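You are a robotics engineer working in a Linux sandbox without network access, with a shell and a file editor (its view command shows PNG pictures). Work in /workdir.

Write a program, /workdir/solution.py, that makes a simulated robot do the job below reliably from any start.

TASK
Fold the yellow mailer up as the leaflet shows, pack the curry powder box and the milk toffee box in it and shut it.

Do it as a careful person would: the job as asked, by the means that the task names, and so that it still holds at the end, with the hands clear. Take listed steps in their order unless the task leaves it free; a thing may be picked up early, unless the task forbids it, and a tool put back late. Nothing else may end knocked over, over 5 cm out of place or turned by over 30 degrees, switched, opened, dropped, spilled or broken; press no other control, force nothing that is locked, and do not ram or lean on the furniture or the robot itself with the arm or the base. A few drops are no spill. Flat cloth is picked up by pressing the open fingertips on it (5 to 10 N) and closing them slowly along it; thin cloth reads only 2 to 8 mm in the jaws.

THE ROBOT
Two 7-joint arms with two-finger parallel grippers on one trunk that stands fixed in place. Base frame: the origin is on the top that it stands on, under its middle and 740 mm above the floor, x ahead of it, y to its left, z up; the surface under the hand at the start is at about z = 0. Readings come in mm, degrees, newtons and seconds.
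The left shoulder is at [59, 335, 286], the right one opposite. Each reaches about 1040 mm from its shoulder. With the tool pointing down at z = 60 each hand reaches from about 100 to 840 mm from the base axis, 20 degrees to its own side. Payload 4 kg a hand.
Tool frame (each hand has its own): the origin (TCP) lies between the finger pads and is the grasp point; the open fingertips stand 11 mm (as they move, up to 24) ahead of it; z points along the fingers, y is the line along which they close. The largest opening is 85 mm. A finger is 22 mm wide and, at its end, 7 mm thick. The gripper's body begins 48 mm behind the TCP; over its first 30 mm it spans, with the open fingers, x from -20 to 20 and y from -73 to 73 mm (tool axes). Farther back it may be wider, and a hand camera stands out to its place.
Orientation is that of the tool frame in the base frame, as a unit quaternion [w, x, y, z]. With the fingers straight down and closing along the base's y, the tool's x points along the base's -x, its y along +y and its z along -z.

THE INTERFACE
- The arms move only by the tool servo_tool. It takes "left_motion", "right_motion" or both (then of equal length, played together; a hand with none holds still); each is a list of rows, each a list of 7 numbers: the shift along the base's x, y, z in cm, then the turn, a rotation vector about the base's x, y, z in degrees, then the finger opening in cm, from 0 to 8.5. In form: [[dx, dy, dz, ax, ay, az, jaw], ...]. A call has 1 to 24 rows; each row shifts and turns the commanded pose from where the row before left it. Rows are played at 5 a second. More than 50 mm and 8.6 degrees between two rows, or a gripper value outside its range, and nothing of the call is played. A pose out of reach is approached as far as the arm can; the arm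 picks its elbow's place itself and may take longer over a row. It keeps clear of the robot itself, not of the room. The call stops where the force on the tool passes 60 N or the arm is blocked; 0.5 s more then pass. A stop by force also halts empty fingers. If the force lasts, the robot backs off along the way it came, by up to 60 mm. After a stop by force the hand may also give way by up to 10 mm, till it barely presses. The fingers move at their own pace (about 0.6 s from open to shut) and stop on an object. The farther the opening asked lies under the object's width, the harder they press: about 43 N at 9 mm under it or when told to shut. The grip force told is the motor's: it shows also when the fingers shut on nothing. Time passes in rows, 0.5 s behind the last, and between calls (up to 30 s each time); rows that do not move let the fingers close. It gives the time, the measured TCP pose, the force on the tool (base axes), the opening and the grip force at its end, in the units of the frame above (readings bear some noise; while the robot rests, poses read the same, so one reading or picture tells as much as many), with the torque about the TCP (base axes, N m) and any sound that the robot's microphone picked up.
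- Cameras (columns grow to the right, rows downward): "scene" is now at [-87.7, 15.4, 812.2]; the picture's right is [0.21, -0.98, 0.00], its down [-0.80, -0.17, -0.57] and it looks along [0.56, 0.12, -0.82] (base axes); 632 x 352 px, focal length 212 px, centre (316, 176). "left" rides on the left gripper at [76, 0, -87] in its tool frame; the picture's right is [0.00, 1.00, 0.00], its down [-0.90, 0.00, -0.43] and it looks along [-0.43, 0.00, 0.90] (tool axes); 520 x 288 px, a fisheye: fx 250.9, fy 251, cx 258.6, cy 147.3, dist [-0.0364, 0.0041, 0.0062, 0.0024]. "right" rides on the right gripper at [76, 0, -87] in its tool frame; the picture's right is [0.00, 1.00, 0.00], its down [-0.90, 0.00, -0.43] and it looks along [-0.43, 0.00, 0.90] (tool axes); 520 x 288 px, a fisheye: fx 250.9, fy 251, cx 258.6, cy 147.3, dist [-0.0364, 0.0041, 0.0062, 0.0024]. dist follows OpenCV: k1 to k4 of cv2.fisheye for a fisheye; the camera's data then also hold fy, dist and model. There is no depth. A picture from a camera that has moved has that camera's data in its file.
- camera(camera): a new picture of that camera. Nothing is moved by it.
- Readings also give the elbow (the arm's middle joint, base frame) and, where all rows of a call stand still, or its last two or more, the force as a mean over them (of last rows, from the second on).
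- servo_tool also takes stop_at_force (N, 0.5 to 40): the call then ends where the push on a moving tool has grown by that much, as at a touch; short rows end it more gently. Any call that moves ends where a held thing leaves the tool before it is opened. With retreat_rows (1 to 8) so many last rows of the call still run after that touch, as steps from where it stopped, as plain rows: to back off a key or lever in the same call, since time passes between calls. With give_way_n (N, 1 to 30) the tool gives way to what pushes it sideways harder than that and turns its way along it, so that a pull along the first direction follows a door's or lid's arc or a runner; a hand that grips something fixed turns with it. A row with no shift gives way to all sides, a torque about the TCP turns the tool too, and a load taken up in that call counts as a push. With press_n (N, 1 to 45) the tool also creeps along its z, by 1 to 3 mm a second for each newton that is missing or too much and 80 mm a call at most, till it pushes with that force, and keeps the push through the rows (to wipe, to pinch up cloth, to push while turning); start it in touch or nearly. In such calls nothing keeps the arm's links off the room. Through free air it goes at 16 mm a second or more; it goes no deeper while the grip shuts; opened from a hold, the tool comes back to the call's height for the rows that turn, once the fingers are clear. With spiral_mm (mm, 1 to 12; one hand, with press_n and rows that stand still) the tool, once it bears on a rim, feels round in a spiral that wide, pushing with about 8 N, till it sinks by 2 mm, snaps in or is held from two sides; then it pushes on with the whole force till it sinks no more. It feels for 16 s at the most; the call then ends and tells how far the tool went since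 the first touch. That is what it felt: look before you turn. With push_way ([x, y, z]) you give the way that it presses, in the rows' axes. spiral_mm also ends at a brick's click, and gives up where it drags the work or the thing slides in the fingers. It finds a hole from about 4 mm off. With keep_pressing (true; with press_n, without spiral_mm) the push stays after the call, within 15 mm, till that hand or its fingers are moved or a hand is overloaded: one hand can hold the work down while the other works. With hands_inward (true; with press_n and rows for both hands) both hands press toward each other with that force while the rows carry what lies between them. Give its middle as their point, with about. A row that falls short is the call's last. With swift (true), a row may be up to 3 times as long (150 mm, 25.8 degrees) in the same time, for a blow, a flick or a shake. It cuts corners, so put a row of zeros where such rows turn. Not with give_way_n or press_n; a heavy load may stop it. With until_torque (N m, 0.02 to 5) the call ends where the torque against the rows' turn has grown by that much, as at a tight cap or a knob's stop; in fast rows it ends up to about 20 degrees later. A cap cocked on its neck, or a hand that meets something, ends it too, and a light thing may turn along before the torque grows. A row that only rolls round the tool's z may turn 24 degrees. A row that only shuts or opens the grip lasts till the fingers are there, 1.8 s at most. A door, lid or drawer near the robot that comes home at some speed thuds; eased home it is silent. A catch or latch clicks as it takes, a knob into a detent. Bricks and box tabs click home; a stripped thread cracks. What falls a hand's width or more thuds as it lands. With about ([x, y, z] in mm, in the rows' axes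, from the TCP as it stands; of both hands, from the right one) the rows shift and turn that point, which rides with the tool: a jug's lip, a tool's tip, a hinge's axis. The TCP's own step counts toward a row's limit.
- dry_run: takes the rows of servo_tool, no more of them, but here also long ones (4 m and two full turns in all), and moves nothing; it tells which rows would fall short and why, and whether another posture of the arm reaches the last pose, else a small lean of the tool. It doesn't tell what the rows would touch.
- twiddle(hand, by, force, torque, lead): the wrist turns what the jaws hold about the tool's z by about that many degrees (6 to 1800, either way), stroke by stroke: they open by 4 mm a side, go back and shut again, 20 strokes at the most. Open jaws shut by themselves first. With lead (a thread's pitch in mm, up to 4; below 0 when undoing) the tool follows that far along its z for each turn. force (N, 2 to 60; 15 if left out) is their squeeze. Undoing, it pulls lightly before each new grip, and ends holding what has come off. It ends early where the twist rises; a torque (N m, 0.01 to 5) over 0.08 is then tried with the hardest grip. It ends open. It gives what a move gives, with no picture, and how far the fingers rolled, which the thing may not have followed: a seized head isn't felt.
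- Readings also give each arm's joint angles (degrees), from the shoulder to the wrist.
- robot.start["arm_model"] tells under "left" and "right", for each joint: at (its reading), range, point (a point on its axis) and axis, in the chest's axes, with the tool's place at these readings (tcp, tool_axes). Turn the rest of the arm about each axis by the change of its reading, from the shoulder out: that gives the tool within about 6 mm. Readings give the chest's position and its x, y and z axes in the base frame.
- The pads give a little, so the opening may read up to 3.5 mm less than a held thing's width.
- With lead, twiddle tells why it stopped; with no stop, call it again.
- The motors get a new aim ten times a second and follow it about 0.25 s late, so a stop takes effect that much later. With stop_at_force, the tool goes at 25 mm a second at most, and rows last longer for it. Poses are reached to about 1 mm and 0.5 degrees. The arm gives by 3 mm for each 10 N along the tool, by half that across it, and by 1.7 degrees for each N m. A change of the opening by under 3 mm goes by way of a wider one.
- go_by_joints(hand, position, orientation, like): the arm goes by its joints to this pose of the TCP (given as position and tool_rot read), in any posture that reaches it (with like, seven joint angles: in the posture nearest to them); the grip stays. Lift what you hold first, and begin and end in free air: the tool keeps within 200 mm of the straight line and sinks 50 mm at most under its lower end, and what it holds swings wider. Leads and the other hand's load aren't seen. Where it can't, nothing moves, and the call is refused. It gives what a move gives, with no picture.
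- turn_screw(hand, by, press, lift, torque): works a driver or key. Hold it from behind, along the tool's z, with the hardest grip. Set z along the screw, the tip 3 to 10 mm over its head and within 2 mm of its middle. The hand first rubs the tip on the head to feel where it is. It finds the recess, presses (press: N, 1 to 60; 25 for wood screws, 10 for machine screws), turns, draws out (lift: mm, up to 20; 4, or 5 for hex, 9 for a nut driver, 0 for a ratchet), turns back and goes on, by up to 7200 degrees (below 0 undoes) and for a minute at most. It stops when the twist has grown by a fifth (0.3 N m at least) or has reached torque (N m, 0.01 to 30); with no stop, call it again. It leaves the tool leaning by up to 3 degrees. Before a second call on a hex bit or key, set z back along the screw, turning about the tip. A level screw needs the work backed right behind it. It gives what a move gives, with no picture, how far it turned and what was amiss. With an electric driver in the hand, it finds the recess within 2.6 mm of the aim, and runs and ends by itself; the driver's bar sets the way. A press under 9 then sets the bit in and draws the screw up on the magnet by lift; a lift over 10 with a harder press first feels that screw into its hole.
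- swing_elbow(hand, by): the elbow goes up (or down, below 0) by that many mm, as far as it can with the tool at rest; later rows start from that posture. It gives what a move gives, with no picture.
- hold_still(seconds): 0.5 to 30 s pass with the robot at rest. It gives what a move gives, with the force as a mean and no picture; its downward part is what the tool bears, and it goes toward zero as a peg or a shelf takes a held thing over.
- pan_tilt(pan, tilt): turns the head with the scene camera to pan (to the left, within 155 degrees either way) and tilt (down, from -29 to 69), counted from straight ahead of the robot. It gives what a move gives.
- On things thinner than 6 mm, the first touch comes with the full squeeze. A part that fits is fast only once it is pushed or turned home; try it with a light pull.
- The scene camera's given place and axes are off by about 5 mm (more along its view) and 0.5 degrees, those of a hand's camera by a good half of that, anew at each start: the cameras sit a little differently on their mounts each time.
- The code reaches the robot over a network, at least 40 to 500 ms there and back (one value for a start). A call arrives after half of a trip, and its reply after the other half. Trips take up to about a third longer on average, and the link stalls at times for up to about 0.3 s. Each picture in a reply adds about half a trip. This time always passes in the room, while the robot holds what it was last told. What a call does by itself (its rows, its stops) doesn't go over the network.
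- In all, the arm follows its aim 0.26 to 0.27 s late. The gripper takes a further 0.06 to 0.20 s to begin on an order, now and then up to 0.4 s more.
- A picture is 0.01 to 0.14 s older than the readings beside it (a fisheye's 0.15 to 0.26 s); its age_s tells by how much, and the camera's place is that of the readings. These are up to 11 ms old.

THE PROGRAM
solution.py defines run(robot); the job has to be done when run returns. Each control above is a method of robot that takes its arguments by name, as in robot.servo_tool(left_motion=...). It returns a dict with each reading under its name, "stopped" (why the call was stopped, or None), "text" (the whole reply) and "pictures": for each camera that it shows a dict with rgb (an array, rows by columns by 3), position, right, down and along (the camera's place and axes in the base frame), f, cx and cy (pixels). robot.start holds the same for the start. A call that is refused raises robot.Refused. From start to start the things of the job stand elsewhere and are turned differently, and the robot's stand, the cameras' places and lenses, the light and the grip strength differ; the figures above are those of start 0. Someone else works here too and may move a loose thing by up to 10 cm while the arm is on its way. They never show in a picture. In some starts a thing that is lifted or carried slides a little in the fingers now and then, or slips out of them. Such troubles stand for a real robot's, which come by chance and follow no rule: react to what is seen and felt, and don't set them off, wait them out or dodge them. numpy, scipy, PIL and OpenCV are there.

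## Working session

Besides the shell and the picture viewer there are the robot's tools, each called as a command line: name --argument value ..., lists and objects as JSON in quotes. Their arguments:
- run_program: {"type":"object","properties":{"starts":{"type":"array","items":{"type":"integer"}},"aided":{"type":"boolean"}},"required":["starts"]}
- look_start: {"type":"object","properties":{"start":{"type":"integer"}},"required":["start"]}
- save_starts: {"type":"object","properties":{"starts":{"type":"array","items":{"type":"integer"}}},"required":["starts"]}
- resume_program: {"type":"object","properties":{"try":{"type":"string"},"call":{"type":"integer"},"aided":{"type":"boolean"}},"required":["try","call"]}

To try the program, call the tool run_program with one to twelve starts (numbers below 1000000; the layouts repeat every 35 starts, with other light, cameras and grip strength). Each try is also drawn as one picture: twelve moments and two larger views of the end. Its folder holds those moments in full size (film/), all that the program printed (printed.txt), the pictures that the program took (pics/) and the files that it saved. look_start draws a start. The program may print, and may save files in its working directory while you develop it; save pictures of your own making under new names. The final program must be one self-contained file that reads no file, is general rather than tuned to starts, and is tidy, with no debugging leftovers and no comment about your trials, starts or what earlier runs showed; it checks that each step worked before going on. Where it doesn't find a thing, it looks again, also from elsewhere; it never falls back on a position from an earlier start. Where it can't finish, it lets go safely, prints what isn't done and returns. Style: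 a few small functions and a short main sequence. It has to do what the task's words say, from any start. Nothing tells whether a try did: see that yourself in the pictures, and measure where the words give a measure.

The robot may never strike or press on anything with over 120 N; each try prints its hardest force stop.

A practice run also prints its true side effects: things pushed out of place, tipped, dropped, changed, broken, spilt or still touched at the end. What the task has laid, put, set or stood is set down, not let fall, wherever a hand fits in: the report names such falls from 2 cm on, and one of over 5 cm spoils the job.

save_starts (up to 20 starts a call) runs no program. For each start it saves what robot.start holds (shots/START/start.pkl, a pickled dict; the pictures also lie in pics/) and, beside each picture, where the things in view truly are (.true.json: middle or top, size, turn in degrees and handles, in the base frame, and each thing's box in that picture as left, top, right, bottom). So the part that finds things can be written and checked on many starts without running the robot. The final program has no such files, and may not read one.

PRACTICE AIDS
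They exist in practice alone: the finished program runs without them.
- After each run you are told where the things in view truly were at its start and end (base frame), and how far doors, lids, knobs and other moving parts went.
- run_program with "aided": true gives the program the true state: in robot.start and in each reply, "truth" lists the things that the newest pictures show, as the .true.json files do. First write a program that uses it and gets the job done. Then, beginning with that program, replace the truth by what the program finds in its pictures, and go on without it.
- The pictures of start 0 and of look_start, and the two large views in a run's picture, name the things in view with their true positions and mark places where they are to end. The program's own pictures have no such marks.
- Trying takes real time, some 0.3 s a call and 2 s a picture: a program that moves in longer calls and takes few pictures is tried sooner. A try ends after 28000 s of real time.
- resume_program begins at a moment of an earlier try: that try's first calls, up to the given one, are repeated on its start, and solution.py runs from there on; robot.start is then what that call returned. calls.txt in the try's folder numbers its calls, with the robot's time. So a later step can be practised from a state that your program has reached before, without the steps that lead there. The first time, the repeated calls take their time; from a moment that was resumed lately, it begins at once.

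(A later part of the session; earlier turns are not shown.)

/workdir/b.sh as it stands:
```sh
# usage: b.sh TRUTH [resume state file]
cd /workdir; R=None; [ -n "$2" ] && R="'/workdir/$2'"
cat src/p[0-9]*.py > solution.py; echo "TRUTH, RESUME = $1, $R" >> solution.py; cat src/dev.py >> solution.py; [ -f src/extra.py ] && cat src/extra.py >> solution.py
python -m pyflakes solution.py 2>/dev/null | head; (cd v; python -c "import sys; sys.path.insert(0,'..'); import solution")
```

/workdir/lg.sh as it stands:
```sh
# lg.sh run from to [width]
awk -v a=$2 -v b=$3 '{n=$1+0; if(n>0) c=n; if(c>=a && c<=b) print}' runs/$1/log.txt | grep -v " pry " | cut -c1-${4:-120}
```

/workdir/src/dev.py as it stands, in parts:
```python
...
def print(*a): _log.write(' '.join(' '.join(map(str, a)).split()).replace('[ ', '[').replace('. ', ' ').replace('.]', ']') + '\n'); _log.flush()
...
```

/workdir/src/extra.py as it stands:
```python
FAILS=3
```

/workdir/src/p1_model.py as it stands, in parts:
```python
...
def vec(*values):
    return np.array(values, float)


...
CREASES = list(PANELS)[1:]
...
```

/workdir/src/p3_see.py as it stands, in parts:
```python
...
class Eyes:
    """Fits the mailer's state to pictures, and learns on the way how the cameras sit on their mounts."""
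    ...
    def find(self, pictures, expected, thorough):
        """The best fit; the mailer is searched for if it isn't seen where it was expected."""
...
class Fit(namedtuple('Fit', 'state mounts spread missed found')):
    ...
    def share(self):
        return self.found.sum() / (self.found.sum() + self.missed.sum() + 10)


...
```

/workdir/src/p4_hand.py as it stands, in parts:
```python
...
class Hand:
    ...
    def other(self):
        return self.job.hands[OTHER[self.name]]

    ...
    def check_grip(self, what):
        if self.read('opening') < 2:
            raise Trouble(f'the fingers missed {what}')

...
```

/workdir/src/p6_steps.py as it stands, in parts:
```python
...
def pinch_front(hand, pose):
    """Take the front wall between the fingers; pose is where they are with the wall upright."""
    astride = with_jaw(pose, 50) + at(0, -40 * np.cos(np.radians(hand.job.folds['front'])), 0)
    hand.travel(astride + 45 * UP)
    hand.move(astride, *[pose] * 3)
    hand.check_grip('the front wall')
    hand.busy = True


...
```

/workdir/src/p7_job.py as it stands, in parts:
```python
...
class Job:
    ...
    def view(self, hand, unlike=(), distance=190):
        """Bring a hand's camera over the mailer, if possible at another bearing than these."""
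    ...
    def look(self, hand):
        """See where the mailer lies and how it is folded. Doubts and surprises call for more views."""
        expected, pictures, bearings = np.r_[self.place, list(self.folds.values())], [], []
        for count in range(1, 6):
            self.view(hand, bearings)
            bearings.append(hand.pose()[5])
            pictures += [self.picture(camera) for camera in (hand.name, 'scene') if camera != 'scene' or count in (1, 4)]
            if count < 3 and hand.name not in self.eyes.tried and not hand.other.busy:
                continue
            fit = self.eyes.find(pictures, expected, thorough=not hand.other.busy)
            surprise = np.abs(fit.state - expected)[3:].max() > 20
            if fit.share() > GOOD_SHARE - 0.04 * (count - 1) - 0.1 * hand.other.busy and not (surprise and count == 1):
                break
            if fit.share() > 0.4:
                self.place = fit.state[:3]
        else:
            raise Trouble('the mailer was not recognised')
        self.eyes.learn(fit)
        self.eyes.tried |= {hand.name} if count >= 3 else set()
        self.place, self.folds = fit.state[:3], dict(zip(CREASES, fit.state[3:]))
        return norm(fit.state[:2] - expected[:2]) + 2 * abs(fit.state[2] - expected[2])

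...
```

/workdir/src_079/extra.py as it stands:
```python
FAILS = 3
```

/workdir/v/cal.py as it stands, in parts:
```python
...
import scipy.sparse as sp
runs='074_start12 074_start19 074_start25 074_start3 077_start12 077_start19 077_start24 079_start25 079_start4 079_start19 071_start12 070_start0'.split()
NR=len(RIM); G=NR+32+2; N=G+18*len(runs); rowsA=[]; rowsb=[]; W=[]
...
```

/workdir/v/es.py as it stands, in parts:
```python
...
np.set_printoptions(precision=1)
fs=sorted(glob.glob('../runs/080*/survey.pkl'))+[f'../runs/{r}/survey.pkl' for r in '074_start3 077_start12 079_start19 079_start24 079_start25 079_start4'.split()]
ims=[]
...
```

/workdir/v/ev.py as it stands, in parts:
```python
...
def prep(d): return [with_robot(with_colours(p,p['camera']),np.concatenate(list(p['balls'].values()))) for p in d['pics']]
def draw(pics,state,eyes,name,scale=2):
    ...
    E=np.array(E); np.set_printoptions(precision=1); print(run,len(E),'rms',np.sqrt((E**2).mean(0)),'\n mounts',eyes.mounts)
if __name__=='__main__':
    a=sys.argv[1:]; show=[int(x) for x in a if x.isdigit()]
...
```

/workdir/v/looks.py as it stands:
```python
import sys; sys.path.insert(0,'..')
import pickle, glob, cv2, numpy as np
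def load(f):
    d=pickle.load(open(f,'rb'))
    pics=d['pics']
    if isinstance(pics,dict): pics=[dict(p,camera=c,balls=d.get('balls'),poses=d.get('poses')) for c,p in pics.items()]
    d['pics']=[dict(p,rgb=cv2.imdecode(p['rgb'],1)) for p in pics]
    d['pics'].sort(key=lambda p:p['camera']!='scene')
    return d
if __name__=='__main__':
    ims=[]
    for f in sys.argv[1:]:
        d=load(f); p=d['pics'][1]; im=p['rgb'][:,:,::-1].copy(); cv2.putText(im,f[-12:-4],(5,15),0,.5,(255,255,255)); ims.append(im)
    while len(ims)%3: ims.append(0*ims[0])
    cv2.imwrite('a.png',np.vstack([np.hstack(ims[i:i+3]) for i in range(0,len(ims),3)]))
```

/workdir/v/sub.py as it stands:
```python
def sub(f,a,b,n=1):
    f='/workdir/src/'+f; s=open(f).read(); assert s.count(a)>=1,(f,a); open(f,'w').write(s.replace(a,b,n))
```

```bash
cd /workdir/v; cat > e1.py <<'E'
from ev import *
def one(run,n,mounts=None,th=True):
    d=load(f'../runs/{run}/look{n:04d}.pkl'); pics=prep(d); tf={**d['folds'],**d['tfolds']}
    true=np.r_[d['tplace'],[tf[k] for k in CREASES]]; exp=np.r_[d['place'],[d['folds'][k] for k in CREASES]]
    eyes=Eyes()
    if mounts is not None: eyes.mounts=vec(*mounts); eyes.certainty*=9
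    fit=eyes.find(pics,exp,th); print(run,n,'tilt',d['tilt'],true,'\n',exp,'\n',fit.state,fit.share())
    return draw(pics,fit.state,eyes,None)
if __name__=='__main__':
    cv2.imwrite('a.png',np.vstack([one('079_start4',414,[2.4,-.7,-15.4,-.2,.3,-.3,1.3,1.7,2.5,0,-.2,-.1,1.2,1.2,-1.9,-.1,.2,.3]),one('074_start25',915)]))
E
python e1.py; cat o2.txt | tail -8
```

```text
079_start4 414 tilt 0 [ 351.  434. -114.   80.   70.    4.    1.   84.  -16.   -0.    0.    1.   -0.   71.   90.   -0.    0.   -0.    0.] 
 [ 351.  436. -114.   91.   69.    4.    1.   85.  -16.   -0.    0.    1.   -0.  -43.   90.   -0.    0.   -0.    0.] 
 [ 353.  433. -114.   72.   71.    3.    2.   84.  -16.    1.    1.    1.   -1.   78.   90.   -0.    1.   -3.   -0.] 0.8229508196721311
915 lT -16.8 5.3 0.2 s0.72 2.1s L:52>68(49,3)
074_start25 48 rms [2.7 1.  0.2 1.4 0.5 2.4 1.4 1.2 1.2 0.9 0.5 0.  0.7 0.5 0.7 1.8 0.5 0.  0.6] 
 mounts [  2.3   1.  -11.3  -0.7  -0.1   0.1  -0.8   0.7  -1.5   0.1   0.1  -0.    1.    1.4  -6.2  -0.    0.1   0.3]
588 lT -1.0 -0.5 -0.2 s0.67 9.0s o+:72>90(90,0) i+:25>97(97,0)
618 lh -0.5 -0.5 -0.1 s0.32 2.7s w+:15>77(77,4)
656 lh -0.3 -0.2 0.4 s0.51 2.3s L:-6>-1(1,3) w+:13>40(40,3)
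079_start25 29 rms [ 1.2  0.5  0.2  1.   1.   1.3  1.   1.6  0.8 12.7  3.7  0.  15.4  1.6  1.2  2.2  0.7  0.   0.8] 
 mounts [  4.1   2.2 -10.6  -0.5  -0.3   0.2  -0.5   1.3  -2.7   0.2   0.1  -0.1   2.2   3.   -5.7   0.1   0.2   0.3]Traceback (most recent call last):
  File "/workdir/v/e1.py", line 10, in <module>
    cv2.imwrite('a.png',np.vstack([one('079_start4',414,[2.4,-.7,-15.4,-.2,.3,-.3,1.3,1.7,2.5,0,-.2,-.1,1.2,1.2,-1.9,-.1,.2,.3]),one('074_start25',915)]))
                                                                                                                                 ~~~^^^^^^^^^^^^^^^^^^^
  File "/workdir/v/e1.py", line 3, in one
    d=load(f'../runs/{run}/look{n:04d}.pkl'); pics=prep(d); tf={**d['folds'],**d['tfolds']}
  File "/workdir/v/looks.py", line 4, in load
    d=pickle.load(open(f,'rb'))
                  ~~~~^^^^^^^^
FileNotFoundError: [Errno 2] No such file or directory: '../runs/074_start25/look0915.pkl'
```

View /workdir/v/a.png

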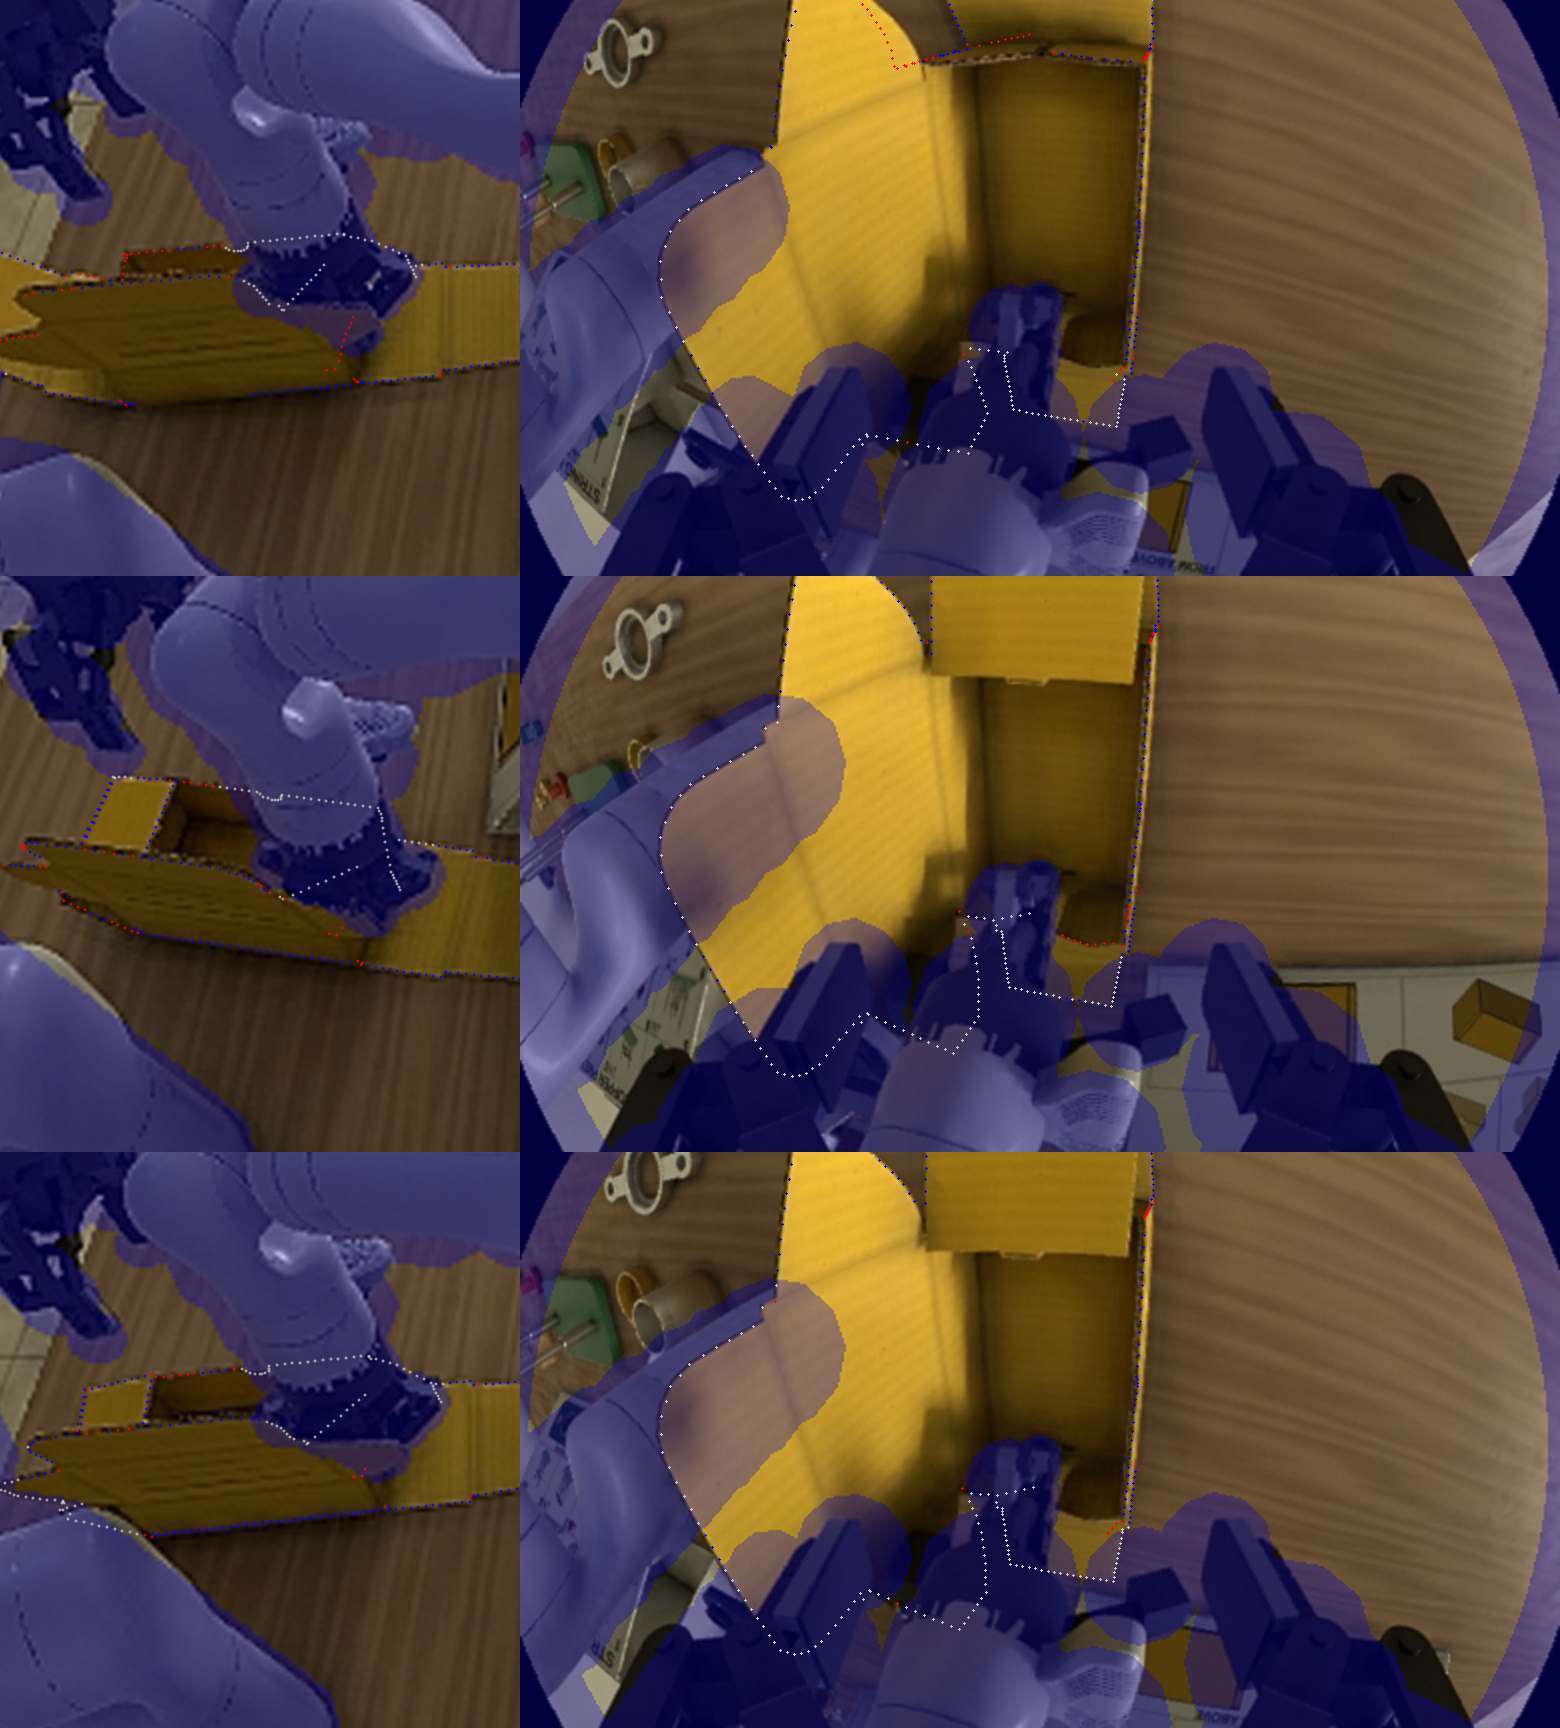

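```bash
cd /workdir/v; sed -i "s|load(f'../runs/{run}/look{n:04d}.pkl')|load(glob.glob(f'../runs/{run}/look*{n:03d}.pkl')[0])|" e1.py; python e1.py && python -c "
import cv2; a=cv2.imread('a.png'); cv2.imwrite('a.png',cv2.resize(a,None,fx=.75,fy=.75,interpolation=cv2.INTER_AREA))"
```

```text
079_start4 414 tilt 0 [ 351.  434. -114.   80.   70.    4.    1.   84.  -16.   -0.    0.    1.   -0.   71.   90.   -0.    0.   -0.    0.] 
 [ 351.  436. -114.   91.   69.    4.    1.   85.  -16.   -0.    0.    1.   -0.  -43.   90.   -0.    0.   -0.    0.] 
 [ 353.  433. -114.   72.   71.    3.    2.   84.  -16.    1.    1.    1.   -1.   78.   90.   -0.    1.   -3.   -0.] 0.8229508196721311
074_start25 915 tilt 0 [ 457.  307. -111.   91.   83.   52.   45.   90.   89.   98.   90.   88.   92.   90.   89.   98.   90.   88.   91.] 
 [ 418.  320. -110.   91.   83.   52.   45.   90.   89.   98.   90.   88.   92.   90.   89.   98.   90.   88.   91.] 
 [ 458.  307. -111.   91.   93.   51.   49.   90.   89.   99.   90.   88.   91.   89.   89.   99.   90.   88.   91.] 0.8571428571428571
```

View /workdir/v/a.png

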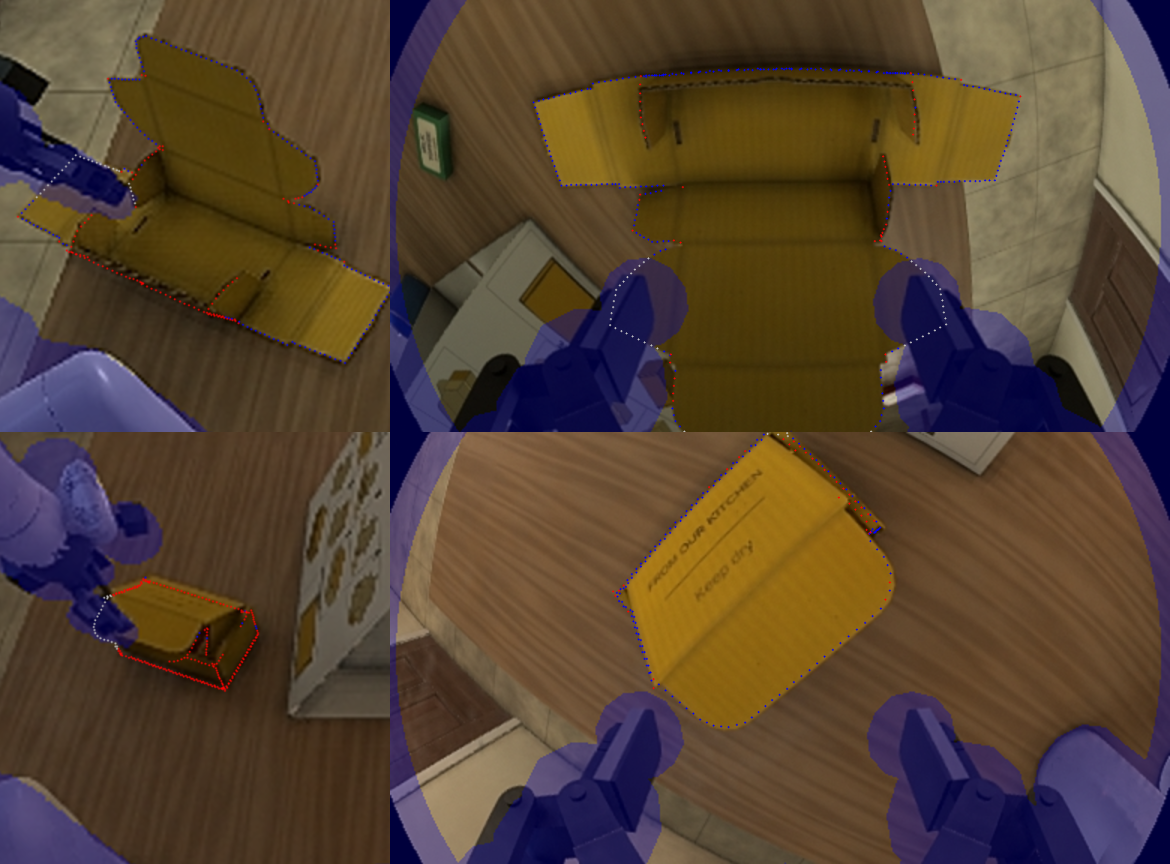

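```bash
cd /workdir/v; cat > e2.py <<'E'
from sub import sub
sub('p7_job.py', '''        for count in range(1, 6):
            self.view(hand, bearings)''', '''        least = 1 if hand.other.busy else 3 if hand.name not in self.eyes.tried else 2 if self.folds['front'] > 10 else 1
        for count in range(1, 6):
            self.view(hand, bearings)''')
sub('p7_job.py', "if count < 3 and hand.name not in self.eyes.tried and not hand.other.busy:", "if count < least:")
sub('p6_steps.py', "    hand.check_grip('the front wall')\n    hand.busy = True\n", "    hand.check_grip('the front wall')\n    hand.busy, hand.job.folds['front'] = True, 88\n")
E
python e2.py; cd ..; grep -n "AT shut" runs/077_start25/log.txt runs/074_start25/log.txt runs/079*/log.txt; n=$(grep -m1 "AT bend flap" runs/077_start25/log.txt | cut -d' ' -f1); ./lg.sh 077_start25 $n 2000 170 | head -70
```

```text
(no output)
```

```bash
cd /workdir; grep -l "shut_lid" runs/07*/log.txt; f=077_start25; grep -l shut_lid runs/077*/log.txt | while read g; do n=$(grep -m1 "bend_tuck" $g | cut -d' ' -f1); ./lg.sh $(basename $(dirname $g)) $n 2000 170 | head -60; done
```

```text
runs/074_start25/log.txt
runs/077_start12/log.txt
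938 bend_tuck L[-0 76 185] f[0 -0 1] j2.8 |
939 bend_tuck L[1 63 178] f[-3 0 1] j2.8 | T=54 L=-5
940 grip L[2 62 178] f[-1 -0 0] j30.0 | T=43 L=-2
941 bend_tuck L[13 31 214] f[0 1 -1] j30.0 |
942 grip R[-45 -52 41] f[-0 -1 0] j26.8 |
943 let_go R[-45 -52 47] f[-1 0 0] j26.8 |
944 let_go R[-45 -53 84] f[1 1 0] j26.8 |
946 grip L[44 84 254] f[-0 -1 0] |
951 grip R[-48 -52 392] f[1 -1 -1] |
960 LOOK [332 242 13] F=90 B=83 T=43 fe+=89 be+=89 w+=92 o+=90 t+=88 i+=92 fe-=89 be-=89 w-=91 o-=90 t-=89 i-=90
=== 13 shutting the lid
963 grip L[-3 -50 133] f[-1 -0 -0] j50.5 |
965 pinch_front L[-1 -51 31] f[0 -1 -1] j2.9 |
966 slide L[221 -91 31] f[-1 1 1] j2.9 | m[196 -45 30 0]
967 grip L[221 -91 34] f[1 0 -0] j50.6 |
968 slide L[0 -53 84] f[-1 -1 -1] j50.6 | m[1 -1 0 0]
970 grip L[1 -51 144] f[-1 -0 0] |
974 LOOK [534 242 43] F=90 B=83 T=43 fe+=89 be+=89 w+=92 o+=90 t+=88 i+=92 fe-=89 be-=89 w-=91 o-=90 t-=89 i-=90
974 AT [534 242 43] 1 left [-30 30 90] [0 53 0] [0 0 0] t=2025 cpu=9
981 grip R[-159 85 391] f[0 -0 -0] |
984 shut_lid R[1 63 14] f[2 2 -0] |
985 travel L[130 413 317][5 -2 36] | m[1 -2 -1 0]
989 LOOK [536 241 42] F=90 B=83 T=43 fe+=89 be+=89 w+=92 o+=90 t+=88 i+=92 fe-=89 be-=89 w-=91 o-=90 t-=89 i-=90
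991 travel L[-22 75 244][14 47 1] | i-=90
992 grip L[-24 69 238] f[-1 -0 0] j58.3 |
994 shut_lid L[-0 -18 102] f[0 -4 4] j52.7 | B=91 T=90 L=53 m[-1 3 0 0]
995 shut_lid L[0 -20 71] f[-2 -3 7] j61.3 | L=77 T=73
996 touch L[0 -21 71] f[-1 -2 4] j60.5 | T=68
997 grip L[0 -21 71] f[-1 -2 4] j60.5 |
998 shut_lid L[1 -21 91] f[-0 -0 0] j59.9 | L=68 T=58
999 travel L[0 -22 89][0 -2 -0] j59.8 | T=55
1000 grip L[1 -23 83] f[-0 0 0] | B=83 L=84 T=50 m[-0 1 1 0]
1001 travel L[0 -25 82][0 -0 -0] | B=86
1002 touch L[0 -26 81] f[-1 -2 3] | L=82
1003 grip L[0 -26 81] f[-1 -2 4] |
1004 shut_lid L[0 -25 111] f[-0 1 1] | L=63
1005 let_go R[-2 67 21] f[0 -1 -1] |
1006 let_go R[0 67 85] f[-0 1 -0] |
1007 travel L[125 187 227][0 -0 11] | L=49
1008 grip L[125 186 240] f[-0 -0 1] |
1012 grip R[-35 -193 394] f[-0 -0 0] |
1020 LOOK [535 242 43] F=91 B=88 L=49 T=49 fe+=89 be+=89 w+=92 o+=90 t+=87 i+=92 fe-=89 be-=89 w-=91 o-=90 t-=88 i-=91
1020 AT [535 242 43] 1 left [-20 30 90] [0 4 0] [0 0 0] t=2135 cpu=0
1028 grip R[-76 45 315] f[-0 -0 0] |
1030 shut_lid R[-1 63 13] f[0 -0 0] |
1035 LOOK [535 242 43] F=91 B=88 L=49 T=49 fe+=89 be+=89 w+=92 o+=90 t+=87 i+=92 fe-=89 be-=89 w-=91 o-=90 t-=88 i-=91
1038 grip L[0 -28 176] f[-1 1 -0] j66.0 |
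1040 shut_lid L[-0 -19 71] f[-1 1 7] j60.7 | L=82 T=68
1041 touch L[-0 -20 72] f[1 -3 4] j60.1 | T=66
1042 grip L[-0 -20 72] f[-1 -3 3] j60.1 |
1043 shut_lid L[-0 -19 90] f[-0 -1 2] j59.8 | L=73 T=59
1044 travel L[-0 -21 88][-0 -1 -0] j59.1 | T=56
1045 grip L[-0 -21 84] f[0 -0 1] | L=79 T=50
1046 travel L[-0 -24 80][0 -0 -0] | B=89
1047 touch L[0 -26 80] f[-1 1 4] |
1048 grip L[0 -26 80] f[0 -0 3] |
1049 shut_lid L[-1 -25 109] f[0 0 1] | L=60
1050 let_go R[-1 65 19] f[-0 0 1] |
1051 let_go R[-2 65 86] f[-1 1 1] |
1052 travel L[128 184 227][0 0 10] | L=49
```

```bash
cd /workdir; ./b.sh False
```

```text
(no output)
```

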